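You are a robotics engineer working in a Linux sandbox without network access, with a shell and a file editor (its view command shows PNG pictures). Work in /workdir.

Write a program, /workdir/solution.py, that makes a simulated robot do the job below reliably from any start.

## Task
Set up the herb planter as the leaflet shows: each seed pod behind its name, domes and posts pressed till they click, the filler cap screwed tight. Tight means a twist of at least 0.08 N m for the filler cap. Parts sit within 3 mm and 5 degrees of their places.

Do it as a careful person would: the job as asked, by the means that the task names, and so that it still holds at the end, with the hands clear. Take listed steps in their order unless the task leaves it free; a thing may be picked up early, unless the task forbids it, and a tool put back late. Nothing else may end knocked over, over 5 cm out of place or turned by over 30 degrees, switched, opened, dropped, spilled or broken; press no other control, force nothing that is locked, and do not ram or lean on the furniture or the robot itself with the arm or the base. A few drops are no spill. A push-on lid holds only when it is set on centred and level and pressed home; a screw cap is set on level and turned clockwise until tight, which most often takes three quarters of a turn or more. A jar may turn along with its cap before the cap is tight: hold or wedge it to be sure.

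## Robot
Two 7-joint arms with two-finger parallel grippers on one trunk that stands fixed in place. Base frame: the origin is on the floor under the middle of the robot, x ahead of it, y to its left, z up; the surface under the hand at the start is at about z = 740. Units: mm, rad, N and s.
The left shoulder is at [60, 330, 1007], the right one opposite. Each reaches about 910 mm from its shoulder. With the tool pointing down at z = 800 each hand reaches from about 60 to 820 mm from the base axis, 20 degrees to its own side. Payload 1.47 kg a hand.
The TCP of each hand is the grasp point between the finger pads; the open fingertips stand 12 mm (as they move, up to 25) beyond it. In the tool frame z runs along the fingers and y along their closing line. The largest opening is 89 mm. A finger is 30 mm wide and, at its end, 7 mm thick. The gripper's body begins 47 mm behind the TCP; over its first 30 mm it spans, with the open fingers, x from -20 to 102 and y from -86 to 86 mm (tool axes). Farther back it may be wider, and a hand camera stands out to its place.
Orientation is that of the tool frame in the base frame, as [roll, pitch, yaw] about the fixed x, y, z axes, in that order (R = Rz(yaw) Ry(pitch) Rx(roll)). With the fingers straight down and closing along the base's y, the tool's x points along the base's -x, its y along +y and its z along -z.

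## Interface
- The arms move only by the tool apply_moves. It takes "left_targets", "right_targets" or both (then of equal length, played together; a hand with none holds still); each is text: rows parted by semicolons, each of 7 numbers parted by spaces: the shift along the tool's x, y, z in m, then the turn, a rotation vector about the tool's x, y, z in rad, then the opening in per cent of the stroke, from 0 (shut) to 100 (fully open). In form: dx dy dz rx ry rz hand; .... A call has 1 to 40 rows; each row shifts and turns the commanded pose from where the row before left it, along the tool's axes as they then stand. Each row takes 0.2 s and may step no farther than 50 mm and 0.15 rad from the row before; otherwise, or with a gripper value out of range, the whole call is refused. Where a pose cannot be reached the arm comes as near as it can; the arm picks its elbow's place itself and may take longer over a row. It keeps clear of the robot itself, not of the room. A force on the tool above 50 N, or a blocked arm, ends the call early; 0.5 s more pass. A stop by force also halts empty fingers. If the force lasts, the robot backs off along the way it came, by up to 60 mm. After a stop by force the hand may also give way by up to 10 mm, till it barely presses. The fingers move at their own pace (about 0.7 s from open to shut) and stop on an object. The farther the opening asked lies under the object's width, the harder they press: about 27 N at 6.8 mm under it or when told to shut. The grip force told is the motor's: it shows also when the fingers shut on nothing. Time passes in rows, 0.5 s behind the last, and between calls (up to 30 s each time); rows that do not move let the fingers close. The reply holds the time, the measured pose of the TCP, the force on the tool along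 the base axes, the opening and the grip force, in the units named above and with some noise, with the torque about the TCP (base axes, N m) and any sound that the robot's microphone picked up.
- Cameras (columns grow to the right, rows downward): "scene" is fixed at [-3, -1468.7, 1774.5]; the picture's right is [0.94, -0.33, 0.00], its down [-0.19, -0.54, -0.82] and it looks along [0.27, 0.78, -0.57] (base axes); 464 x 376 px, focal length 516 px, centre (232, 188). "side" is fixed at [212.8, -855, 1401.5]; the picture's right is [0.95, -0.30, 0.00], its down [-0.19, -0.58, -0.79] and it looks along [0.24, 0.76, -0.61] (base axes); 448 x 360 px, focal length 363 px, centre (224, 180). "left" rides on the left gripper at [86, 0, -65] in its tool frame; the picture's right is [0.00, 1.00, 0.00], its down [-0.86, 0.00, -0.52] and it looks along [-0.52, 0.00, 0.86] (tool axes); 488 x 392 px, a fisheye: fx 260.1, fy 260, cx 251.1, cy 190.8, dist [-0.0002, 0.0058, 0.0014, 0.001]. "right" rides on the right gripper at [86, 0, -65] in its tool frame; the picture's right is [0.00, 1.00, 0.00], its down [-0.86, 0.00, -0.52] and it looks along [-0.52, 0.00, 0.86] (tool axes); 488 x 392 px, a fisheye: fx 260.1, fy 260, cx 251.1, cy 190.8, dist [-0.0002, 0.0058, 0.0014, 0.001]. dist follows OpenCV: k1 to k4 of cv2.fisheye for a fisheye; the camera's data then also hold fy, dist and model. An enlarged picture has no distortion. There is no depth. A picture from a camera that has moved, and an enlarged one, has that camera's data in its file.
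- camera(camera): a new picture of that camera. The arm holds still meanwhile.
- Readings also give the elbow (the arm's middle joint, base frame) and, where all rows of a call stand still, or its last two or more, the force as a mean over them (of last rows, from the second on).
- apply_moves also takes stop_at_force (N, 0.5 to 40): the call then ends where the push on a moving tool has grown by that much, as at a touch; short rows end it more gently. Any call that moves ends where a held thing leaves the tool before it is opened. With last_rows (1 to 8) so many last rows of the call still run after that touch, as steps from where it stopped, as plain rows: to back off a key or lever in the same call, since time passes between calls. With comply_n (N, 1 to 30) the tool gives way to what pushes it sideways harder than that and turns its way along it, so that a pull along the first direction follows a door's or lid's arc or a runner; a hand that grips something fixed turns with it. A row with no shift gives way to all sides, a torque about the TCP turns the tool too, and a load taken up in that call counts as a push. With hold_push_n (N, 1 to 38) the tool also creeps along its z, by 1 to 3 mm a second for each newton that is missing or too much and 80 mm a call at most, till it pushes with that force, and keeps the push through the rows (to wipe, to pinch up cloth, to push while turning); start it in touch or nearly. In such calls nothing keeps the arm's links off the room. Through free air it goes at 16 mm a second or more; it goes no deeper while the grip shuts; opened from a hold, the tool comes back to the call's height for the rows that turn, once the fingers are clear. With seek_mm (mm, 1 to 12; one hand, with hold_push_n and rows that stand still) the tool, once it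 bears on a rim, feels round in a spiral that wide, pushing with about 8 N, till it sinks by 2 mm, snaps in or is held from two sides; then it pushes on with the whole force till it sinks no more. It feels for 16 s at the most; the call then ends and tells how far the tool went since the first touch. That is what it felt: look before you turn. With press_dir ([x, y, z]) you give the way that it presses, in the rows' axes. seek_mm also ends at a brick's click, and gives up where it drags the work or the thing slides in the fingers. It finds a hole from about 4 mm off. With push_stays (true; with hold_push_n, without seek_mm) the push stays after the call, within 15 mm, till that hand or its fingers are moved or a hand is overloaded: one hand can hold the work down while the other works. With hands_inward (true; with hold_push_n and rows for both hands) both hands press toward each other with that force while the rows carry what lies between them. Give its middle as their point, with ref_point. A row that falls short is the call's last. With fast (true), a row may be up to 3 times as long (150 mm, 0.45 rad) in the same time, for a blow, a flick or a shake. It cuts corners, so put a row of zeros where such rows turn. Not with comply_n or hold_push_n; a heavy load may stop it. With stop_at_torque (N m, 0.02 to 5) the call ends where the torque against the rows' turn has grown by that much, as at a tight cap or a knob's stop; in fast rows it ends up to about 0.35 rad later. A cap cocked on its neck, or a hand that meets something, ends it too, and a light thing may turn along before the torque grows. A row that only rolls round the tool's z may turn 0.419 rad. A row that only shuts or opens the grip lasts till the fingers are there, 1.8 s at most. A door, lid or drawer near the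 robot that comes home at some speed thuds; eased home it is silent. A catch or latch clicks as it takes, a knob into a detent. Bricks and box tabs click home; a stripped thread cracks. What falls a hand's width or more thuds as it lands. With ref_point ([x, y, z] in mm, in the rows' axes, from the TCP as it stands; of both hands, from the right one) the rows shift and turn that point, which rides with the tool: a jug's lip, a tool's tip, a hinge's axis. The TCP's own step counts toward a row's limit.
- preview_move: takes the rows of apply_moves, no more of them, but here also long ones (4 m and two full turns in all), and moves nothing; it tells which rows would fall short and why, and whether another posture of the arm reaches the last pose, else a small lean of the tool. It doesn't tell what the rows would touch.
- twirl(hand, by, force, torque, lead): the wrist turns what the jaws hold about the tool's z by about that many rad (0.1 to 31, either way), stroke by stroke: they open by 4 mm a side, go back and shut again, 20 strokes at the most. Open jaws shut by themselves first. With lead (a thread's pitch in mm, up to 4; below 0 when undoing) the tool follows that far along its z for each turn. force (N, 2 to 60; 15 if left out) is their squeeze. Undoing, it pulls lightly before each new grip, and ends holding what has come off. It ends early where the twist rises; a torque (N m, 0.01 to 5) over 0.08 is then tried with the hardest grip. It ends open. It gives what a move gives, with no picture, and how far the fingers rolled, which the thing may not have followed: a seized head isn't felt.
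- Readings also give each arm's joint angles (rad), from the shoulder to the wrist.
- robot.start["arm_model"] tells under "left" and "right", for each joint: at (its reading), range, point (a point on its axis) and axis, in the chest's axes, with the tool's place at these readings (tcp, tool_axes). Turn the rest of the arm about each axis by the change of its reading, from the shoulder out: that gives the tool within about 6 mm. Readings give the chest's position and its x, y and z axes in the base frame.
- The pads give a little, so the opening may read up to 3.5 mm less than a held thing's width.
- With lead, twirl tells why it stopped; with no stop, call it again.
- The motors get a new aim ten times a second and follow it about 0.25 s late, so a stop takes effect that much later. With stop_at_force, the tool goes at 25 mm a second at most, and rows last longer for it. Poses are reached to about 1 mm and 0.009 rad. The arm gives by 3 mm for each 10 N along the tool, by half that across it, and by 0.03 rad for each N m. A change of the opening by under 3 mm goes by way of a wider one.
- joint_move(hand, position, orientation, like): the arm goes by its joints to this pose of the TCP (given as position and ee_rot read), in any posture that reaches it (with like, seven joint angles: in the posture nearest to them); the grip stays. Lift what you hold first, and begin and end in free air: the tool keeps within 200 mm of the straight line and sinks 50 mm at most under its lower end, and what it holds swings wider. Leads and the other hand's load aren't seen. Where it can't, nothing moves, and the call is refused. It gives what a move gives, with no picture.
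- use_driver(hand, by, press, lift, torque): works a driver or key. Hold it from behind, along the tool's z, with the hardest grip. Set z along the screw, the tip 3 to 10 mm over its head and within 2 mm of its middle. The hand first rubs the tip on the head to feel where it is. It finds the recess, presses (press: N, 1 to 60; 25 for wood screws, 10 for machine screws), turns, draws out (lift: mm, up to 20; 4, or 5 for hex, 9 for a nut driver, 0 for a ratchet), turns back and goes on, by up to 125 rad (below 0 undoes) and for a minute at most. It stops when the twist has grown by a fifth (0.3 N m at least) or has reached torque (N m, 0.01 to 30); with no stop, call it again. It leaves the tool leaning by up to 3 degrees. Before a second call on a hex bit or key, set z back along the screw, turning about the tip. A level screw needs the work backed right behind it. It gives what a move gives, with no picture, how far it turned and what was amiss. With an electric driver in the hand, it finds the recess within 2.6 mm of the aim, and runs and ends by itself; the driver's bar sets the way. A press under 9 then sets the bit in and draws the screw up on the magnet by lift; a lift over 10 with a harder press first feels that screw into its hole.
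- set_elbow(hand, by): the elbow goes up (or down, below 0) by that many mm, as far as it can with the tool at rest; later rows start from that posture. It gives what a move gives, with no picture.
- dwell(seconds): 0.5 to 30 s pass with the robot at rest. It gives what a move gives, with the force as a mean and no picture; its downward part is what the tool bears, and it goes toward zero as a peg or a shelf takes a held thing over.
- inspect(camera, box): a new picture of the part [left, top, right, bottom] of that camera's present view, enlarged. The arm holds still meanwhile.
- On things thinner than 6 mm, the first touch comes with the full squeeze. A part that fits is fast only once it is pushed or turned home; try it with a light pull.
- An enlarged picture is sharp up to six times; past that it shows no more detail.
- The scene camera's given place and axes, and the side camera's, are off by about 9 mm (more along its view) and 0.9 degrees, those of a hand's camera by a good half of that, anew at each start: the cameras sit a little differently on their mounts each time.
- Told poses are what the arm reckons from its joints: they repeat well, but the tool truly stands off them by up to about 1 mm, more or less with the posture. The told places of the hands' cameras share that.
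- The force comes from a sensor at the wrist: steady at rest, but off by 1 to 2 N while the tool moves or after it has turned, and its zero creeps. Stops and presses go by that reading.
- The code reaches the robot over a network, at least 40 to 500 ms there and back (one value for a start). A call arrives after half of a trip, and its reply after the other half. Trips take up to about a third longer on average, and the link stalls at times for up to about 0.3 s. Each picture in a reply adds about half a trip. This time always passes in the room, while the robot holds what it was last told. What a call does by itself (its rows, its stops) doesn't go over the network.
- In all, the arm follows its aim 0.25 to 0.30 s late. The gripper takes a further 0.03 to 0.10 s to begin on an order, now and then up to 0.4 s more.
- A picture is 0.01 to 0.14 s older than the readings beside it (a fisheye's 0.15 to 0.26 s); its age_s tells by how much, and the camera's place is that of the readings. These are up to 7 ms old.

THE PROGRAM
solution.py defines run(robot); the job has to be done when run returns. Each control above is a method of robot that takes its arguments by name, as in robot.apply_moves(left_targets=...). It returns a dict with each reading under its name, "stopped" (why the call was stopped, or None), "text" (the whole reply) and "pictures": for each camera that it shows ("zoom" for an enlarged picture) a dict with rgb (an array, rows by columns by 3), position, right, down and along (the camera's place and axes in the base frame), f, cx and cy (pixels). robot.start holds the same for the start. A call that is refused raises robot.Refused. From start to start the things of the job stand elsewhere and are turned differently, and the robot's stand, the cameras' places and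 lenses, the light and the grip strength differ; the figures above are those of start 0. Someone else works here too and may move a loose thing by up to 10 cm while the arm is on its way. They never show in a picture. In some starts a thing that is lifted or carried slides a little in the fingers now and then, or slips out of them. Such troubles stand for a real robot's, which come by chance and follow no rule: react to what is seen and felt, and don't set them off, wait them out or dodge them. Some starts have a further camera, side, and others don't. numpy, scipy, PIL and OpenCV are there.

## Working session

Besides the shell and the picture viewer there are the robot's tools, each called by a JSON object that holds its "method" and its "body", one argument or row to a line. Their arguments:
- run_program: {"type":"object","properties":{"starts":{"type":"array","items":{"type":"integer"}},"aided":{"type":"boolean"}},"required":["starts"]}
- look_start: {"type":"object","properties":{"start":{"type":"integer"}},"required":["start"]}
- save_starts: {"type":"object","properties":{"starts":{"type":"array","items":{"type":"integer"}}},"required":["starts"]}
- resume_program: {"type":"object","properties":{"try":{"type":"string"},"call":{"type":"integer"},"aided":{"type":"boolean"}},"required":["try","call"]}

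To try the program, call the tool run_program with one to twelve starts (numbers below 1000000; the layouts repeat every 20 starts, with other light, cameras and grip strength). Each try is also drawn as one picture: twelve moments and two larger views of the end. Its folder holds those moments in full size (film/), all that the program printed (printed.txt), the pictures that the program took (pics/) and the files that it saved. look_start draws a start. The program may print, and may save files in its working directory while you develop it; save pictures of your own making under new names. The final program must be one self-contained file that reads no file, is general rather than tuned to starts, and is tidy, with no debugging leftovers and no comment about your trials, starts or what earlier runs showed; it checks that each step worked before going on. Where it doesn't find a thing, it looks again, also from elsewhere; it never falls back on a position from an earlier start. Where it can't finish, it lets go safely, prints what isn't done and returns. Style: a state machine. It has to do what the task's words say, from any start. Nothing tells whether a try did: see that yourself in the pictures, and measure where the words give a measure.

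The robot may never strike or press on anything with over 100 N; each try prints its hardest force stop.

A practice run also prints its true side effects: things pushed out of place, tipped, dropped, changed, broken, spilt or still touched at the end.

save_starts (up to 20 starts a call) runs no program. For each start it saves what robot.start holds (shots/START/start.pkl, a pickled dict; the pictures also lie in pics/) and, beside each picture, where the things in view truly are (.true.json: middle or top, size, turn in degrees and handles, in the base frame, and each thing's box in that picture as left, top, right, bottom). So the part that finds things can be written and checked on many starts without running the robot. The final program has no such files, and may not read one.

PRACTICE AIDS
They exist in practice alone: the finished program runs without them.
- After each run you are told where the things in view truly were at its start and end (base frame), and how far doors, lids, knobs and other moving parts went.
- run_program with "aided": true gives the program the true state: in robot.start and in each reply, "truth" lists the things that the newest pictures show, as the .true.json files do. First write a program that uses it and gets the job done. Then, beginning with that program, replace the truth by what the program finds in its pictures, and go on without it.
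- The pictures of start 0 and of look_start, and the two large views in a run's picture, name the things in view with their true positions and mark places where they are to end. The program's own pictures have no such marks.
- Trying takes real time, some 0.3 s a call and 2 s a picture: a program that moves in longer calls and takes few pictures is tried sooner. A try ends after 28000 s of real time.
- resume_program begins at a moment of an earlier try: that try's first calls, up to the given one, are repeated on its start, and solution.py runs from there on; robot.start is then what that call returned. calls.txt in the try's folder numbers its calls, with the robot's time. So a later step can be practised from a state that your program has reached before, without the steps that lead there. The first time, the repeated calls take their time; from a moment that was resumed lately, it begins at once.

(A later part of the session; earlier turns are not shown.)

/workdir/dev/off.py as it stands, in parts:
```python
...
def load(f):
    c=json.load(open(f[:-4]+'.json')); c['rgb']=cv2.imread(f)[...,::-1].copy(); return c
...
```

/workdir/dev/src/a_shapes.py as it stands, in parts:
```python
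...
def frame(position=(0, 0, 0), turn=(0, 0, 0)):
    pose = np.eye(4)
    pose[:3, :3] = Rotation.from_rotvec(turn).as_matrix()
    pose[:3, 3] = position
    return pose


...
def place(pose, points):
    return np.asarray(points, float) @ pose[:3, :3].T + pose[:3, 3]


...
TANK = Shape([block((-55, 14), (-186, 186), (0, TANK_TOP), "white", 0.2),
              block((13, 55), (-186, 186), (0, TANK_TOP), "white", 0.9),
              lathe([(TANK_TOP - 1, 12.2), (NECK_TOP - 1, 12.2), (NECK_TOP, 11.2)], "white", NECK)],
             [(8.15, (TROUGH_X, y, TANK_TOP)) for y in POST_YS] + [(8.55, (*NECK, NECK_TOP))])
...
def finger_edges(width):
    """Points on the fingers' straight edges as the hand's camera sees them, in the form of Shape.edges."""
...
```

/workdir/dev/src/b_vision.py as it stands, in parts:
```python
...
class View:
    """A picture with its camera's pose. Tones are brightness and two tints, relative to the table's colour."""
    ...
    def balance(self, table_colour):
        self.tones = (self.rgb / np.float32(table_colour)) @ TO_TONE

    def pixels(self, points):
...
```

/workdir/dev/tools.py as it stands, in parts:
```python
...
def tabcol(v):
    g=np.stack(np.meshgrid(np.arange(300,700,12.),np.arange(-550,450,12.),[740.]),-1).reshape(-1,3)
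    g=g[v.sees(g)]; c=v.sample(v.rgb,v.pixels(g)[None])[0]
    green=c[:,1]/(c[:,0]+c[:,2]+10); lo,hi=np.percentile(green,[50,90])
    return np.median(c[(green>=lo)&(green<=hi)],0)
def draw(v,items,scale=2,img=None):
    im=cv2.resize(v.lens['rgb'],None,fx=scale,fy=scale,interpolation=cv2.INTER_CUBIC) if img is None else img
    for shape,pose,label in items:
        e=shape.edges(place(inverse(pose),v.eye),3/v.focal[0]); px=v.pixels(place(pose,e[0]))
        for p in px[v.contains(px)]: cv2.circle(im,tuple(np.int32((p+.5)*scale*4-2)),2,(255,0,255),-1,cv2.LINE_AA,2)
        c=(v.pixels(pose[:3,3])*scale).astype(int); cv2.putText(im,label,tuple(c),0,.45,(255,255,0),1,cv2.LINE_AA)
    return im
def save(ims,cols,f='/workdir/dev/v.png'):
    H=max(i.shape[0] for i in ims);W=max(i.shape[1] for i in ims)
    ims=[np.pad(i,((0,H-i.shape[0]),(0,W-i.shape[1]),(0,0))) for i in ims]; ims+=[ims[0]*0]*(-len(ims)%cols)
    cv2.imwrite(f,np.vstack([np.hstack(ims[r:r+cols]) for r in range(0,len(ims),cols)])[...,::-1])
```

```bash
cd /workdir; cat dev/src/b_vision.py
```

```text
# ---------------------------------------------------------------- vision

TO_TONE = np.array([[1 / 3, 1 / 3, 1 / 3], [1.2, -1.2, 0], [0, -1.2, 1.2]], np.float32).T


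def soft_step(value):
    return 0.5 + 0.5 * np.tanh(value)


def unlikeness(tones, colour):
    """How far tones lie from a colour in any light that it may have."""
    *rgb, dimmest, brightest = COLOURS[colour]
    tone = np.float32(rgb) @ TO_TONE
    light = np.clip(tones @ tone / (tone @ tone), dimmest, brightest)
    return np.linalg.norm(tones - light[..., None] * tone, axis=-1)


def likeness(tones, colour):
    """From 0 to 1: whether tones show a colour rather than the table, in light or in shade."""
    if colour == "clear":
        tint = (tones[..., 2] - 0.5 * tones[..., 1]) / np.maximum(tones[..., 0], 0.5)
        return (soft_step((tint - 0.05) / 0.03) * soft_step((0.3 - tint) / 0.05)
                * soft_step((tones[..., 0] - 1.0) / 0.12) * soft_step((tones[..., 1] + 0.25) / 0.05))
    from_table = np.linalg.norm(tones - np.clip(tones[..., :1], 0.6, 1.3) * np.float32(X), axis=-1)
    from_colour = unlikeness(tones, colour)
    strength = np.linalg.norm((np.float32(COLOURS[colour][:3]) @ TO_TONE)[1:])
    return soft_step((from_table - from_colour) / 0.05) * soft_step((0.08 + 0.3 * strength - from_colour) / 0.05)


class View:
    """A picture with its camera's pose. Tones are brightness and two tints, relative to the table's colour."""

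    def __init__(self, picture, tool, mount, width):
        self.lens = picture
        self.tool, self.width = tool, width
        self.fisheye = picture.get("model") == "fisheye"
        self.focal = np.array([picture["f"], picture.get("fy", picture["f"])])
        self.centre = np.array([picture["cx"], picture["cy"]]) - 0.5
        self.rgb = picture["rgb"].astype(np.float32)
        self.size = np.array(self.rgb.shape[1::-1])
        self.tones = None
        self.hand = Thing("hand", Shape([block(*box, "finger") for box in gripper_boxes(width)[:1]
                                         + gripper_boxes(width)[4:]]), tool)
        self.mount(mount)

    def mount(self, mount):
        self.pose = self.tool @ mount
        self.eye = self.pose[:3, 3]

    def balance(self, table_colour):
        self.tones = (self.rgb / np.float32(table_colour)) @ TO_TONE

    def pixels(self, points):
        seen = (points - self.eye) @ self.pose[:3, :3]
        across, depth = seen[..., :2], seen[..., 2:]
        if not self.fisheye:
            return self.centre + self.focal * across / np.maximum(depth, 1e-3)
        radius = np.linalg.norm(across, axis=-1, keepdims=True) + 1e-9
        angle = np.arctan2(radius, depth)
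        bent = angle * np.polyval([*self.lens["dist"][::-1], 1], angle ** 2)
        return self.centre + self.focal * across * bent / radius

    def contains(self, pixels, border=3):
        inside = ((pixels > border) & (pixels < self.size - 1 - border)).all(-1)
        return inside & (np.linalg.norm((pixels - self.centre) / self.focal, axis=-1) < 1.05) if self.fisheye else inside

    def sample(self, image, pixels):
        grid = np.float32(pixels).reshape(pixels.shape[0], -1, 2)
        values = cv2.remap(image, grid, None, cv2.INTER_CUBIC, borderMode=cv2.BORDER_REPLICATE)
        return values.reshape(pixels.shape[:-1] + image.shape[2:])

    def sees(self, points, blockers=()):
        """Whether points lie in the picture with neither the hand nor one of the blockers before them."""
        seen = self.contains(self.pixels(points))
        for thing in (self.hand, *blockers):
            back = inverse(thing.pose)
            for piece in thing.shape.pieces:
                seen[seen] = piece.entry(place(back, self.eye), place(back, points[seen])) > 0.995
        return seen


class Edges:
    """Edge points of a model, and how well the picture shows an edge at each offset across them."""

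    def __init__(self, view, edges, pose, reach, blockers=None):
        points, tangents, outward, colours = edges
        points, tangents, outward = place(pose, points), tangents @ pose[:3, :3].T, outward @ pose[:3, :3].T
        size = np.linalg.norm(points - view.eye, axis=1) / view.focal[0]
        seen = view.contains(view.pixels(points))
        if blockers is not None:
            for side in (-2, 2):
                seen[seen] = view.sees((points + side * size[:, None] * outward)[seen], blockers)
        self.view, self.points, self.size = view, points[seen], size[seen]
        if len(self.points) < 8:
            raise Trouble("too little of it is in view")
        self.pixels = view.pixels(self.points)
        along = unit(view.pixels(self.points + 0.1 * tangents[seen]) - self.pixels)
        across = view.pixels(self.points + 0.1 * outward[seen]) - self.pixels
        self.normals = unit(across - along * (across * along).sum(1, keepdims=True))
        offsets = np.arange(-reach - 3, reach + 3.1, 0.5)
        grid = (self.pixels[:, None, None] + offsets[:, None, None] * self.normals[:, None, None]
                + np.arange(-2, 3)[:, None] * along[:, None, None])
        tones = view.sample(view.tones, grid).mean(2)
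        inner, outer = tones[:, 1:-11], tones[:, 11:-1]
        self.offsets = offsets[6:-6]
        self.slope = np.linalg.norm(tones[:, 8:-4] - tones[:, 4:-8], axis=-1)
        self.score = np.zeros_like(self.slope)
        for colour in np.unique(colours[seen]):
            rows = colours[seen] == colour
            within, without = unlikeness(inner[rows], colour), unlikeness(outer[rows], colour)
            gate = soft_step((without - within) / 0.05 + 0.4)
            if colour != "clear":
                gate *= 0.3 + 0.7 * soft_step((0.3 - within) / 0.1)
            self.score[rows] = gate * self.slope[rows] ** 2 / (self.slope[rows] ** 2 + 0.12 ** 2)

    def nearest(self, spread):
        """For each point the offset of its likeliest edge, and how much that counts."""
        before, here, after = self.slope[:, :-2], self.slope[:, 1:-1], self.slope[:, 2:]
        merit = self.score[:, 1:-1] * ((here >= before) & (here > after))
        best = (merit * here ** 0.5 / (1 + (self.offsets[1:-1] / spread) ** 2)).argmax(1)
        before, here, after, merit = (a[np.arange(len(best)), best] for a in (before, here, after, merit))
        fine = 0.25 * (before - after) / np.minimum(before - 2 * here + after, -1e-6)
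        return self.offsets[1:-1][best] + np.clip(fine, -0.5, 0.5), np.where(merit > 0.12, merit, 0)


@dataclass
class Freedom:
    """A way that a thing may lie off a guess: along a direction, or about it; how far to search; how far at most."""
    direction: np.ndarray
    search: float = 0.0
    sigma: float = 100.0
    pivot: np.ndarray = None

    def motion(self, amount):
        if self.pivot is None:
            return frame(self.direction * amount)
        return frame(self.pivot, self.direction * amount) @ frame(-self.pivot)

    def effect(self, edges):
        """Pixels across each edge for a unit of this motion."""
        moved = place(self.motion(1e-4), edges.points)
        return ((edges.view.pixels(moved) - edges.pixels) * edges.normals).sum(1) / 1e-4


def on_table(pose, search, turn=None, height=None):
    """The freedoms of a thing that stands level."""
    freedoms = [Freedom(X, search), Freedom(Y, search)]
    if turn is not None:
        freedoms.append(Freedom(Z, turn, 1.0, pose[:3, 3].copy()))
    if height is not None:
        freedoms.append(Freedom(Z, 0.0, height))
    return freedoms


@dataclass
class Fit:
    pose: np.ndarray
    quality: float = 0.0
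    count: int = 0
    amounts: np.ndarray = None
    doubts: np.ndarray = None


def fit_outline(views, shape, guess, freedoms, blockers=()):
    """The pose near a guess at which a shape's edges lie best on those of the pictures."""
    amounts = np.zeros(len(freedoms))
    stiffness = np.diag([freedom.sigma ** -2 for freedom in freedoms])

    def posed():
        pose = guess
        for freedom, amount in zip(freedoms[::-1], amounts[::-1]):
            pose = freedom.motion(amount) @ pose
        return pose

    def traced(reach):
        pose, found = posed(), []
        for view in views:
            eye = place(inverse(pose), view.eye)
            extent = np.linalg.norm(shape.high - shape.low) / np.linalg.norm(eye - (shape.high + shape.low) / 2)
            grain = max(2 / view.focal[0], min(extent, 1.5) / 90)
            edges = Edges(view, shape.edges(eye, grain), pose, reach(view), blockers)
            found.append((edges, np.stack([freedom.effect(edges) for freedom in freedoms], 1)))
        return found

    try:
        for narrowing in (1.0, 0.3):
            spans = narrowing * np.array([freedom.search for freedom in freedoms])
            if not spans.any():
                break
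            reach = max(np.linalg.norm(effect * spans, axis=1).max() for _, effect in traced(lambda view: 1))
            found = traced(lambda view: min(int(reach) + 2, 80))
            effects = np.abs(np.vstack([effect for _, effect in found]))
            most = int(6000 ** (1 / np.count_nonzero(spans))) // 2
            counts = np.minimum(np.ceil(spans * np.percentile(effects, 90, axis=0)), most).astype(int)
            trials = np.array(list(itertools.product(*(np.linspace(-s, s, 2 * n + 1) for s, n in zip(spans, counts)))))
            blur = 1 + int(2 * (spans / np.maximum(counts, 1) * effects.mean(0)).max())
            total = np.zeros(len(trials))
            for edges, effect in found:
                score = cv2.dilate(edges.score, np.ones((1, blur | 1)))
                column = np.rint(2 * (trials @ effect.T - edges.offsets[0])).astype(int)
                total += score[np.arange(len(score)), np.clip(column, 0, score.shape[1] - 1)].sum(1)
            amounts += trials[(total * (1 - 0.03 * ((trials / (spans + 1e-9)) ** 2).sum(1))).argmax()]
        for spread in (2.5, 1.5, 1.0):
            found = traced(lambda view: int(2 + spread * (1 if view.fisheye else 1.6)))
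            effect = np.vstack([effect for _, effect in found])
            offset, merit = np.hstack([edges.nearest(spread) for edges, _ in found])
            slack = np.hstack([np.hypot(0.45, 0.2 / edges.size) for edges, _ in found])
            step = np.zeros(len(freedoms))
            for _ in range(6):
                miss = (offset - effect @ step) / slack
                weight = merit / (1 + (miss / spread) ** 2) ** 2 / (3 * slack) ** 2
                normal = effect.T * weight @ effect + stiffness
                step = np.linalg.solve(normal, effect.T * weight @ offset - stiffness @ amounts)
            amounts += step
    except Trouble:
        return Fit(guess)
    quality = np.mean(np.minimum(merit / 0.35, 1) * (np.abs(miss) < 1.7))
    return Fit(posed(), quality, len(miss), amounts, np.sqrt(np.diag(np.linalg.inv(normal))))


def candidates(view, shape, table, middle, extent, limit):
    """Likely poses of a shape standing on the table within `extent` of a point, judged by colour, the best first."""
    piece = max(shape.pieces, key=lambda p: p.points[:, 2].max()) if shape is BAR else shape.pieces[0]
    (front, right, _), (back, left, _) = shape.low, shape.high
    is_round = abs(back - left) < 1
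    step = 2.5 if is_round else 5.0
    height = 0 if shape is LEAFLET else piece.points[:, 2].max() - (0 if not is_round else 12 if shape is DOME else 4)
    reach = int(math.hypot(back, left) / step) + 7
    axis = np.arange(-int(extent / step) - reach, int(extent / step) + reach + 1) * step
    grid = np.stack(np.broadcast_arrays(middle[0] + axis[:, None], middle[1] + axis, table + height), -1)
    seen = np.float32(view.sees(grid.reshape(-1, 3)).reshape(grid.shape[:2]))
    tones = view.sample(cv2.GaussianBlur(view.tones, (0, 0), 1.0), view.pixels(grid))
    shown = np.float32(likeness(tones, piece.colour)) * seen
    u, v = np.meshgrid(*[np.arange(-reach, reach + 1) * step] * 2, indexing="ij")
    yaws = [0.0] if is_round else np.radians(np.arange(-180 if shape in (TANK, LEAFLET) else 0, 180, 5))
    scores = []
    for yaw in yaws:
        x, y = u * math.cos(yaw) + v * math.sin(yaw), v * math.cos(yaw) - u * math.sin(yaw)
        if is_round:
            outside = np.hypot(x, y) - (back if shape is not POT else 21)
        elif shape is LEAFLET:
            outside = np.maximum.reduce([-x, np.abs(y) - left - 0.15 * x, np.where(x > 70, np.inf, -np.inf)])
        else:
            outside = np.maximum(np.abs(x) - back, np.abs(y) - left)
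        body, around = outside < -1, (outside > 3) & (outside < (12 if is_round else 22))
        if shape is TANK:
            body &= (np.abs(x - TROUGH_X) > 32) | (np.abs(y) > 157)
        if shape is DECK:
            holes = np.hypot(x, (y + 30) % 60 - 30) < 15
            body, around = body & ~holes, around | (body & holes)
        cover, rim, body_seen, rim_seen = (cv2.filter2D(image, -1, np.float32(mask) / mask.sum())
                                           for image in (shown, seen) for mask in (body, around))
        scores.append((cover / np.maximum(body_seen, 0.75) - 0.8 * rim / np.maximum(rim_seen, 0.5))
                      [reach:-reach, reach:-reach])
    scores = np.array(scores)
    best, spots = scores.max(0), grid[reach:-reach, reach:-reach]
    poses = []
    while len(poses) < limit and best.max() > 0.22:
        i, j = np.unravel_index(best.argmax(), best.shape)
        poses.append(frame((*spots[i, j, :2], table), Z * yaws[scores[:, i, j].argmax()]))
        best[np.linalg.norm(spots - spots[i, j], axis=-1) < (1.3 * back if is_round else 50)] = 0
    return poses


def detect(view, shape, table, middle, extent, limit, blockers=()):
    """Fits of a shape standing on the table near a point, the best first."""
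    is_round = abs(shape.high[0] - shape.high[1]) < 1
    fits = []
    for guess in candidates(view, shape, table, middle, extent, limit):
        turn = None if is_round else 6 / shape.high[1] + 0.03
        fit = fit_outline([view], shape, guess, on_table(guess, 8 if is_round else 14, turn), blockers)
        if fit.quality > 0.4:
            fits.append(fit)
    return sorted(fits, key=lambda fit: -fit.quality)


def calibrate(views, mount, tank):
    """A hand camera's true mount and the tank's pose, from views of the tank and of the open fingers."""
    scale = np.array([1, 1, 1, 0.003, 0.003, 0.003, 1, 1, 1, 0.003])
    sigma = np.array([4, 4, 4, 4, 4, 4, 100, 100, 10, 100])
    state = np.zeros(10)

    def apply(values):
        change = values * scale
        for view in views:
            view.mount(mount @ frame(change[:3], change[3:6]))
        return mount @ frame(change[:3], change[3:6]), tank @ frame(change[6:9], Z * change[9])

    def misses(values, sightings):
        pose = apply(values)[1]
        terms = [((edges.view.pixels(place(pose if on_tank else edges.view.tool, points)) - found)
                  * edges.normals).sum(1) * weight for edges, on_tank, points, found, weight in sightings]
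        return np.concatenate(terms + [values / sigma * 0.3])

    for reach, spread in ((16, 12), (8, 5), (4, 2), (3, 1), (3, 1)):
        pose, sightings = apply(state)[1], []
        for view in views:
            own = fit_outline([view], TANK, pose, on_table(pose, 10, 0.03, 5.0)) if reach > 5 else Fit(pose, 1.0)
            models = [(False, view.tool, Edges(view, finger_edges(view.width), view.tool, reach))]
            if own.quality > 0.4:
                outline = TANK.edges(place(inverse(own.pose), view.eye), 0.015)
                models.append((True, own.pose, Edges(view, outline, own.pose, min(reach, 4), ())))
            for on_tank, at, edges in models:
                offset, merit = edges.nearest(1.5 if on_tank else spread)
                sightings.append((edges, on_tank, place(inverse(at), edges.points),
                                  edges.pixels + offset[:, None] * edges.normals, np.sqrt(merit)))
        state = least_squares(misses, state, loss="cauchy", f_scale=0.4 * spread, args=(sightings,)).x
    ends = np.cumsum([len(sighting[2]) for sighting in sightings])
    terms = np.split(misses(state, sightings), ends)
    quality = min(np.mean((np.abs(term) < 0.9) & (sighting[4] > 0))
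                  for term, sighting in zip(terms, sightings) if sighting[1])
    return *apply(state), quality
```

```bash
cd /workdir; cat dev/src/c_arm.py; cat dev/tools.py dev/hook.py
```

```text
# ---------------------------------------------------------------- arms

UPPER_ARM, FOREARM, FOREARM_SKEW = 297.7, 351.2, 0.2225
WRIST_BACK, WRIST_ASIDE = 247.0, 76.0
STROKE = 88.8


def hand_pose(position, yaw, lean=0.0):
    """Fingers down. At yaw 0 the camera is on the robot's side; a lean tips the fingers toward the camera."""
    return frame(position, Z * yaw) @ frame(turn=Y * (math.pi + lean))


def hand_yaw(pose):
    return math.atan2(-pose[0, 1], pose[1, 1])


def blend(first, second, share, swing=0.0):
    """A pose part of the way between two, turning by `swing` about the vertical on the way."""
    rest = turn_between(first, frame(turn=-Z * swing) @ second)
    pose = frame(turn=Z * swing * share) @ first @ frame(turn=rest * share)
    pose[:3, 3] = first[:3, 3] + share * (second[:3, 3] - first[:3, 3])
    return pose


def surface_points(shape, cache={}):
    """Points spread over a shape's surface, to measure distances from."""
    if shape not in cache:
        spacing = 4.0 if (shape.high - shape.low).max() < 100 else 7.0
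        found = []
        for piece in shape.pieces:
            for a, b, c in piece.points[ConvexHull(piece.points).simplices]:
                shares = np.linspace(0, 1, 2 + int(max(np.linalg.norm([b - a, c - a, c - b], axis=1)) / spacing))
                u, v = (share.reshape(-1, 1) for share in np.meshgrid(shares, shares))
                found.append((a + u * (b - a) + v * (c - a))[(u + v <= 1).ravel()])
        points = np.vstack(found)
        points = points[np.argsort(-points[:, 2], kind="stable")]
        cache[shape] = points[np.unique(np.floor(points / spacing), axis=0, return_index=True)[1]]
    return cache[shape]


def box_distance(points, boxes):
    """The least signed distance of any point from any box."""
    if not len(points):
        return np.inf
    boxes = np.asarray(boxes, float)
    beyond = np.abs(points[:, None] - boxes.mean(2)) - np.abs(boxes[..., 1] - boxes[..., 0]) / 2
    return (np.linalg.norm(np.maximum(beyond, 0), axis=2) + np.minimum(beyond.max(2), 0)).min()


class Arm:
    """One arm with its hand and camera."""

    def __init__(self, robot, side):
        self.robot, self.side = robot, side
        self.sign = 1 if side == "left" else -1
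        self.reading = robot.start
        self.shoulder = np.add(robot.start["chest position"], robot.start["arm_model"][side]["point"][0])
        self.opening = STROKE
        self.heard = ""
        picture = robot.start["pictures"][side]
        camera = frame(picture["position"])
        camera[:3, :3] = Rotation.from_matrix(np.transpose([picture[k] for k in ("right", "down", "along")])).as_matrix()
        self.mount = inverse(self.pose) @ camera
        self.table = 740.0
        self.table_colour = None

    @property
    def pose(self):
        turn = Rotation.from_euler("xyz", self.reading[self.side + "_ee_rot"]).as_rotvec()
        return frame(self.reading[self.side + "_position"], turn)

    @property
    def width(self):
        return self.reading[self.side + "_gripper_width"]

    @property
    def force(self):
        return np.array(self.reading[self.side + "_ft_force"])

    @property
    def torque(self):
        return np.array(self.reading[self.side + "_wrist_torque"])

    def posture(self, pose):
        """With the elbow up: the wrist's distance from the shoulder, the hand's roll, and the joints near the hand."""
        axis = pose[:3, 2]
        knee = pose[:3, 3] - WRIST_BACK * axis
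        back = self.shoulder - knee
        for _ in range(3):
            aside = unit(back - axis * (back @ axis))
            wrist = knee + WRIST_ASIDE * aside
            span = np.linalg.norm(self.shoulder - wrist)
            inward = (self.shoulder - wrist) / span
            rise = FOREARM_SKEW + math.acos(np.clip((span ** 2 + FOREARM ** 2 - UPPER_ARM ** 2) / (2 * span * FOREARM), -1, 1))
            back = inward * math.cos(rise) + unit(Z - inward * inward[2]) * math.sin(rise)
        roll = math.atan2(-(aside @ pose[:3, 1]), -(aside @ pose[:3, 0]))
        return span, roll, (pose[:3, 3] - 150 * axis, knee, wrist, wrist + 340 * back)

    def reaches(self, pose):
        span, roll, _ = self.posture(pose)
        return 150 < span < 632 and abs(roll) < 2.7

    def within_reach(self, pose):
        """The pose, drawn toward the shoulder as far as it must be."""
        inward = unit((self.shoulder - pose[:3, 3]) * (1, 1, 0))
        for _ in range(60):
            if self.posture(pose)[0] < 632:
                break
            pose = shifted(pose, 5 * inward)
        return pose

    def clearance(self, pose, width, points, load=None):
        """How far the hand, the forearm and a held part (given in the tool frame) stay from the points."""
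        local = place(inverse(pose), points)
        near = local[(np.abs(local[:, :2]) < 150).all(1) & (local[:, 2] < 65)]
        room = box_distance(near, gripper_boxes(width))
        if load is not None:
            local = place(inverse(load.pose), local)
            near = local[((local > load.shape.low - 40) & (local < load.shape.high + 40)).all(1)]
            room = min(room, box_distance(near, [np.transpose([load.shape.low, load.shape.high])]))
        joints = self.posture(pose)[2]
        high = points[points[:, 2] > min(joint[2] for joint in joints) - 100]
        for first, second, radius in zip(joints, joints[1:], (42, 48, 50)):
            share = np.clip((high - first) @ (second - first) / ((second - first) ** 2).sum(), 0, 1)
            room = min(room, np.linalg.norm(high - first - share[:, None] * (second - first), axis=1)
                       .min(initial=np.inf) - radius)
        return min(room, 40.0)

    def swing(self, first, second, roll=None):
        """The turn about the vertical between two poses that keeps the last joint within its range."""
        def bearing(pose):
            return math.atan2(pose[1, 3] - self.shoulder[1], pose[0, 3] - self.shoulder[0])

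        roll = self.posture(first)[1] if roll is None else roll
        expected = self.posture(second)[1] - roll + bearing(second) - bearing(first)
        return expected + wrap(hand_yaw(second) - hand_yaw(first) - expected)

    @property
    def roll(self):
        return self.sign * self.reading[self.side + "_joint angles"][6]

    def call(self, control, **arguments):
        try:
            reply = getattr(self.robot, control)(**arguments)
        except self.robot.Refused as refusal:
            raise Trouble(f"{control} was refused: {refusal}") from None
        self.reading = reply
        self.heard += reply["text"]
        return reply["stopped"]

    def send(self, steps, **options):
        """Plays steps, each a shift and a turn along the tool's axes; returns why they were stopped, if they were."""
        grip = 100 * min(self.opening / STROKE, 1.0)
        for first in range(0, len(steps), 40):
            rows = "; ".join(" ".join(f"{value:.6f}" for value in (*step[:3] / 1000, *step[3:], grip))
                             for step in np.asarray(steps[first:first + 40], float))
            stopped = self.call("apply_moves", **{self.side + "_targets": rows}, **options)
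            if stopped:
                return stopped
        return None

    def follow(self, poses, rest=0, **options):
        steps = [np.concatenate([place(inverse(first), second[:3, 3]), turn_between(first, second)])
                 for first, second in zip([self.pose, *poses], poses)]
        return self.send(steps + [np.zeros(6)] * rest, **options)

    @staticmethod
    def line(first, second, stride, swing=0.0):
        turn = abs(swing) + np.linalg.norm(turn_between(first, frame(turn=-Z * swing) @ second))
        count = max(1, math.ceil(np.linalg.norm(second[:3, 3] - first[:3, 3]) / stride), math.ceil(turn / 0.14))
        return [blend(first, second, (k + 1) / count, swing) for k in range(count)]

    def slide(self, goal, stride=25.0, **options):
        """Moves straight to a nearby pose."""
        return self.follow(self.line(self.pose, goal, stride), **options)

    def grip(self, opening):
        self.opening = opening
        return self.send([np.zeros(6)] * 2)

    def view(self, box=None):
        """A picture from the hand's camera, or an enlarged one of a box in it."""
        if box is None:
            picture = self.robot.camera(camera=self.side)["pictures"][self.side]
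        else:
            picture = self.robot.inspect(camera=self.side, box=box)["pictures"]["zoom"]
        view = View(picture, self.pose, self.mount, self.width)
        spots = np.stack(np.meshgrid(np.arange(290, 720, 10.0), np.arange(-550, 450, 10.0), [self.table]), -1)
        spots = spots.reshape(-1, 3)
        spots = spots[view.sees(spots)]
        if len(spots) > 50:
            colours = view.sample(cv2.GaussianBlur(view.rgb, (0, 0), 1.5), view.pixels(spots)[None])[0] + 1
            if self.table_colour is None:
                green = colours[:, 1] / (colours[:, 0] + colours[:, 2] + 10)
                self.table_colour = np.median(colours[(green > np.median(green)) & (green < np.percentile(green, 90))], 0)
            tones = colours / self.table_colour @ TO_TONE
            bare = (np.linalg.norm(tones[:, 1:], axis=1) < 0.05 * tones[:, 0]) & (np.abs(np.log(tones[:, 0])) < 0.4)
            if bare.sum() > 100:
                view.balance(self.table_colour * np.median(tones[bare, 0]))
                return view
        view.balance(self.table_colour)
        return view

    def aimed(self, point, yaw, elevation, distance):
        """The tool pose from which the camera looks down on a point."""
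        along = self.mount[:3, 2]
        pose = hand_pose(np.zeros(3), yaw, elevation - math.atan2(along[2], -along[0]))
        return shifted(pose, point - place(pose, self.mount[:3, 3] + distance * along))

import sys, pickle, json, glob, importlib, numpy as np, cv2
src=''.join(open(f).read() for f in sorted(glob.glob('/workdir/dev/src/*.py')))
open('/workdir/dev/main.py','w').write(src)
sys.path.insert(0,'/workdir/dev')
from main import *
import main
np.set_printoptions(suppress=True,linewidth=200,precision=2)
def toolpose(r,h):
    T=np.eye(4);T[:3,:3]=Rotation.from_euler('xyz',r[h+'_ee_rot']).as_matrix();T[:3,3]=r[h+'_position'];return T
def campose(c):
    T=np.eye(4);T[:3,:3]=Rotation.from_matrix(np.array([c['right'],c['down'],c['along']]).T).as_matrix();T[:3,3]=c['position'];return T
def tabcol(v):
    g=np.stack(np.meshgrid(np.arange(300,700,12.),np.arange(-550,450,12.),[740.]),-1).reshape(-1,3)
    g=g[v.sees(g)]; c=v.sample(v.rgb,v.pixels(g)[None])[0]
    green=c[:,1]/(c[:,0]+c[:,2]+10); lo,hi=np.percentile(green,[50,90])
    return np.median(c[(green>=lo)&(green<=hi)],0)
def draw(v,items,scale=2,img=None):
    im=cv2.resize(v.lens['rgb'],None,fx=scale,fy=scale,interpolation=cv2.INTER_CUBIC) if img is None else img
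    for shape,pose,label in items:
        e=shape.edges(place(inverse(pose),v.eye),3/v.focal[0]); px=v.pixels(place(pose,e[0]))
        for p in px[v.contains(px)]: cv2.circle(im,tuple(np.int32((p+.5)*scale*4-2)),2,(255,0,255),-1,cv2.LINE_AA,2)
        c=(v.pixels(pose[:3,3])*scale).astype(int); cv2.putText(im,label,tuple(c),0,.45,(255,255,0),1,cv2.LINE_AA)
    return im
def save(ims,cols,f='/workdir/dev/v.png'):
    H=max(i.shape[0] for i in ims);W=max(i.shape[1] for i in ims)
    ims=[np.pad(i,((0,H-i.shape[0]),(0,W-i.shape[1]),(0,0))) for i in ims]; ims+=[ims[0]*0]*(-len(ims)%cols)
    cv2.imwrite(f,np.vstack([np.hstack(ims[r:r+cols]) for r in range(0,len(ims),cols)])[...,::-1])


class _Rec:
    def __init__(self, robot):
        self._r = robot; self.start = robot.start; self.Refused = robot.Refused; self.log = [('start', {}, robot.start)]
    def __getattr__(self, name):
        def f(**k):
            r = getattr(self._r, name)(**k)
            self.log.append((name, k, r))
            return r
        return f

_run = run
def run(robot):
    import pickle, time
    rec = _Rec(robot); t = time.time()
    try:
        _run(rec)
    finally:
        print('real time', round(time.time() - t), 'cpu', round(time.process_time()), 'calls', len(rec.log))
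        pickle.dump(rec.log, open('log.pkl', 'wb'))
```

```bash
cd /workdir; tail -60 solution.py; cat dev/t1.py; ls runs runs/007_start4; cat runs/007_start4/printed.txt
```

```text
                return view
        view.balance(self.table_colour)
        return view

    def aimed(self, point, yaw, elevation, distance):
        """The tool pose from which the camera looks down on a point."""
        along = self.mount[:3, 2]
        pose = hand_pose(np.zeros(3), yaw, elevation - math.atan2(along[2], -along[0]))
        return shifted(pose, point - place(pose, self.mount[:3, 3] + distance * along))


def run(robot):
    import pickle
    arms = {h: Arm(robot, h) for h in HANDS}; out = []
    def go(a, goal):
        a.send([np.zeros(6)]) if False else None
        goal = a.within_reach(goal)
        st = a.follow(a.line(a.pose, goal, 45, a.swing(a.pose, goal, a.roll)), rest=2)
        print(a.side, st, np.round(a.pose[:3, 3] - goal[:3, 3], 1), np.round(turn_between(a.pose, goal), 3), round(a.posture(goal)[0]), round(a.posture(goal)[1], 2), round(a.roll, 2), a.reading[a.side + '_elbow'])
    def shot(a, tag):
        v = a.view(); out.append((a.side, tag, v.lens, v.tool, a.mount, a.width, a.table_colour)); return v
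    park = lambda a: go(a, hand_pose((330, a.sign * 600, 1080), a.sign * 2.2))
    park(arms['left']); tank = None
    for h in HANDS:
        a = arms[h]; s = a.sign
        if tank is None:
            go(a, a.aimed(np.array([520, -60, 770.]), s * .3, 1.1, 430)); v = shot(a, 'first')
            c = candidates(v, TANK, 740, (500, -50), 250, 2)
            fits = [fit_outline([v], TANK, g, on_table(g, 14, .06, 5.)) for g in c]
            print([(f.quality, f.pose[:3, 3]) for f in fits]); tank = max(fits, key=lambda f: f.quality).pose
        vs = []
        for yaw, el in ((.35, 55), (1.57, 80), (3.14, 80), (4.71, 70)):
            go(a, a.aimed(place(tank, (0, s * 60, 50)), s * yaw, math.radians(el), 330)); vs.append(shot(a, 'cal'))
        m, tank, q = calibrate(vs, a.mount, tank)
        print('cal', q, np.round(m[:3, 3], 2), np.round(turn_between(a.mount, m), 4), np.round(tank[:3, 3], 2), math.degrees(heading(tank)))
        for x, y, yaw, el in ((600, 330, 3.14, 85), (420, 330, 1.57, 85), (680, 100, .45, 50)):
            go(a, a.aimed(np.array([x, tank[1, 3] + s * y, 770.]), s * yaw, math.radians(el), 380)); shot(a, 'side')
        park(a)
    pickle.dump(out, open('views.pkl', 'wb'))


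class _Rec:
    def __init__(self, robot):
        self._r = robot; self.start = robot.start; self.Refused = robot.Refused; self.log = [('start', {}, robot.start)]
    def __getattr__(self, name):
        def f(**k):
            r = getattr(self._r, name)(**k)
            self.log.append((name, k, r))
            return r
        return f

_run = run
def run(robot):
    import pickle, time
    rec = _Rec(robot); t = time.time()
    try:
        _run(rec)
    finally:
        print('real time', round(time.time() - t), 'cpu', round(time.process_time()), 'calls', len(rec.log))
        pickle.dump(rec.log, open('log.pkl', 'wb'))
from tools import *
import time
ims=[]
for i in map(int,sys.argv[1:]):
  s=pickle.load(open(f'../shots/{i}/start.pkl','rb'))
  for h in HANDS:
    c=s['pictures'][h];T=toolpose(s,h);v=View(c,T,inverse(T)@campose(c),88.8);v.balance(tabcol(v))
    items=[];t=time.time()
    for n,sh,lim in [('tank',TANK,2),('deck',DECK,2),('bar',BAR,2),('stand',STAND,3),('leaf',LEAFLET,2),('cap',CAP,2),('pot',POT,8),('dome',DOME,8)]+[(k,PODS[k],2) for k in HERBS]:
        for f in detect(v,sh,740,(550,-200 if h=='right' else 200),400,lim): items.append((sh,f.pose,f'{n} {f.quality:.2f}'))
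    print(i,h,time.time()-t); ims.append(draw(v,items)[:640])
save(ims,2)
runs:
002_start1
003_start0
004_start0
005_start0
006_start0
007_start0
007_start14
007_start18
007_start4
007_start5
007_start9

runs/007_start4:
calls.txt
film
film.png
log.pkl
pics
printed.txt
solution.py
views.pkl
left None [-0.6 -0.3  0.6] [-0.002  0.     0.001] 443 -1.73 -1.52 [-18.1, 354.0, 1293.2]
right None [ 0.   0.3 -0.5] [0.001 0.002 0.007] 515 2.17 2.17 [98.9, -300.0, 1301.1]
[(np.float64(0.9250287842293471), array([ 516.86569355, -118.79560763,  752.07967942])), (np.float64(0.328776528126248), array([ 584.03810523, -118.87570522,  740.26266029]))]
right None [-1.7 -0.2  0.7] [-0.004 -0.    -0.008] 405 2.27 2.16 [48.9, -373.0, 1301.0]
right None [ 0.6 -0.3  0. ] [-0.001 -0.005  0.002] 461 1.54 1.52 [94.0, -336.0, 1303.0]
right None [-0.1 -0.2  0.1] [ 0.002 -0.004 -0.001] 398 -0.45 -0.5 [39.9, -345.9, 1304.0]
right None [ 0.5  0.  -0.3] [0.006 0.001 0.   ] 488 -1.94 -1.94 [111.8, -311.9, 1300.0]
cal 0.715 [ 84.75  -0.44 -56.55] [-0.004   0.0067 -0.0157] [ 516.83 -118.86  745.35] -3.1829699579843838
right None [-0.   0.5  1. ] [ 0.001 -0.005 -0.001] 433 0.35 0.29 [70.9, -351.2, 1304.0]
right None [0.1 0.1 0.6] [-0.003  0.001  0.004] 462 2.2 2.03 [35.0, -394.0, 1296.8]
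right None [ 0.4 -0.9 -0.5] [-0.002  0.001 -0.001] 481 2.25 2.27 [120.1, -297.0, 1297.0]
right None [-0.4 -0.3  0.6] [ 0.     0.    -0.001] 443 1.73 1.37 [-43.0, -398.9, 1277.1]
left None [-0.4 -0.1 -0.5] [ 0.001 -0.001 -0.002] 539 -1.9 -1.85 [154.1, 239.2, 1273.9]
left None [ 0.2  0.6 -0.5] [-0.003 -0.     0.002] 532 -1.11 -1.09 [166.9, 264.9, 1277.0]
left None [-0.3 -0.2  0.1] [ 0.001  0.002 -0.002] 519 0.92 0.92 [139.0, 248.0, 1281.9]
left None [ 0.3 -0.1  0.1] [ 0.003 -0.001  0.001] 596 2.29 2.23 [185.0, 196.1, 1241.0]
cal 0.6824644549763034 [ 84.92   0.69 -57.12] [-0.0042 -0.0183  0.0394] [ 515.31 -116.85  744.37] -6.9478737003755775
left None [-0.6 -0.2 -0.4] [0.002 0.001 0.003] 431 0.34 0.41 [78.9, 341.0, 1304.0]
left None [-0.1  0.6  0.6] [-0.003  0.001  0.002] 392 -1.67 -1.23 [20.0, 484.0, 1258.0]
left None [-1.3 -0.1 -1.9] [ 0.002 -0.007  0.001] 600 -1.91 -2.17 [161.2, 139.1, 1211.9]
left None [1.9 0.5 2.1] [-0.006  0.004 -0.   ] 443 -1.73 -1.04 [-64.0, 511.1, 1208.1]
real time 75 cpu 5 calls 34
```

View /workdir/start0/pics/000_side.png

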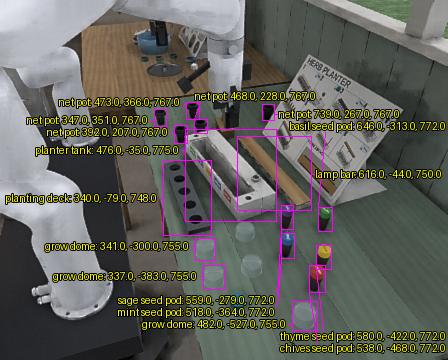

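```bash
cd /workdir/dev; cat > t2.py <<'EOF'
from tools import *
def loadviews(st,h,tags=('cal',)):
    L=pickle.load(open(f'../runs/007_start{st}/views.pkl','rb')); vs=[]
    for side,tag,pic,tool,mount,w,tc in L:
        if side==h and tag in tags:
            v=View(pic,tool,mount,w); v.balance(tabcol(v)); vs.append(v); m=mount
    return vs,m
def truth(st,name='planter tank'):
    for f in glob.glob(f'../shots/{st%20}/**/*.true.json',recursive=True):
        j=json.load(open(f))
        for t in (j if isinstance(j,list) else j.get('things',j.get('truth'))):
            if t['name']==name: return t
if __name__=='__main__':
    st=int(sys.argv[1]);h=sys.argv[2]
    vs,m=loadviews(st,h); t=truth(st); print(t, m)
    tank=frame((516.8,-118.8,740),Z*math.radians(-5)) if st==4 else None
    ims=[]
    for v in vs:
        im=draw(v,[(TANK,tank,'')])
        e=finger_edges(v.width); px=v.pixels(place(v.tool,e[0]))
        for p in px: cv2.circle(im,tuple(np.int32((p+.5)*8-2)),2,(255,255,0),-1,cv2.LINE_AA,2)
        ims.append(im)
    save(ims,2)
EOF
python t2.py 4 right
```

```text
{'name': 'planter tank', 'centre': [519.0, -118.0, 775.0], 'size': [372.0, 110.0, 70.0], 'yaw': -95.0, 'tilt': 0, 'foot_top_z': [740.0, 810.0], 'box': [157, 158, 285, 248]} [[ -0.    -0.86  -0.52  86.64]
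 [  1.    -0.     0.    -0.54]
 [ -0.    -0.52   0.86 -63.99]
 [  0.     0.     0.     1.  ]]
```

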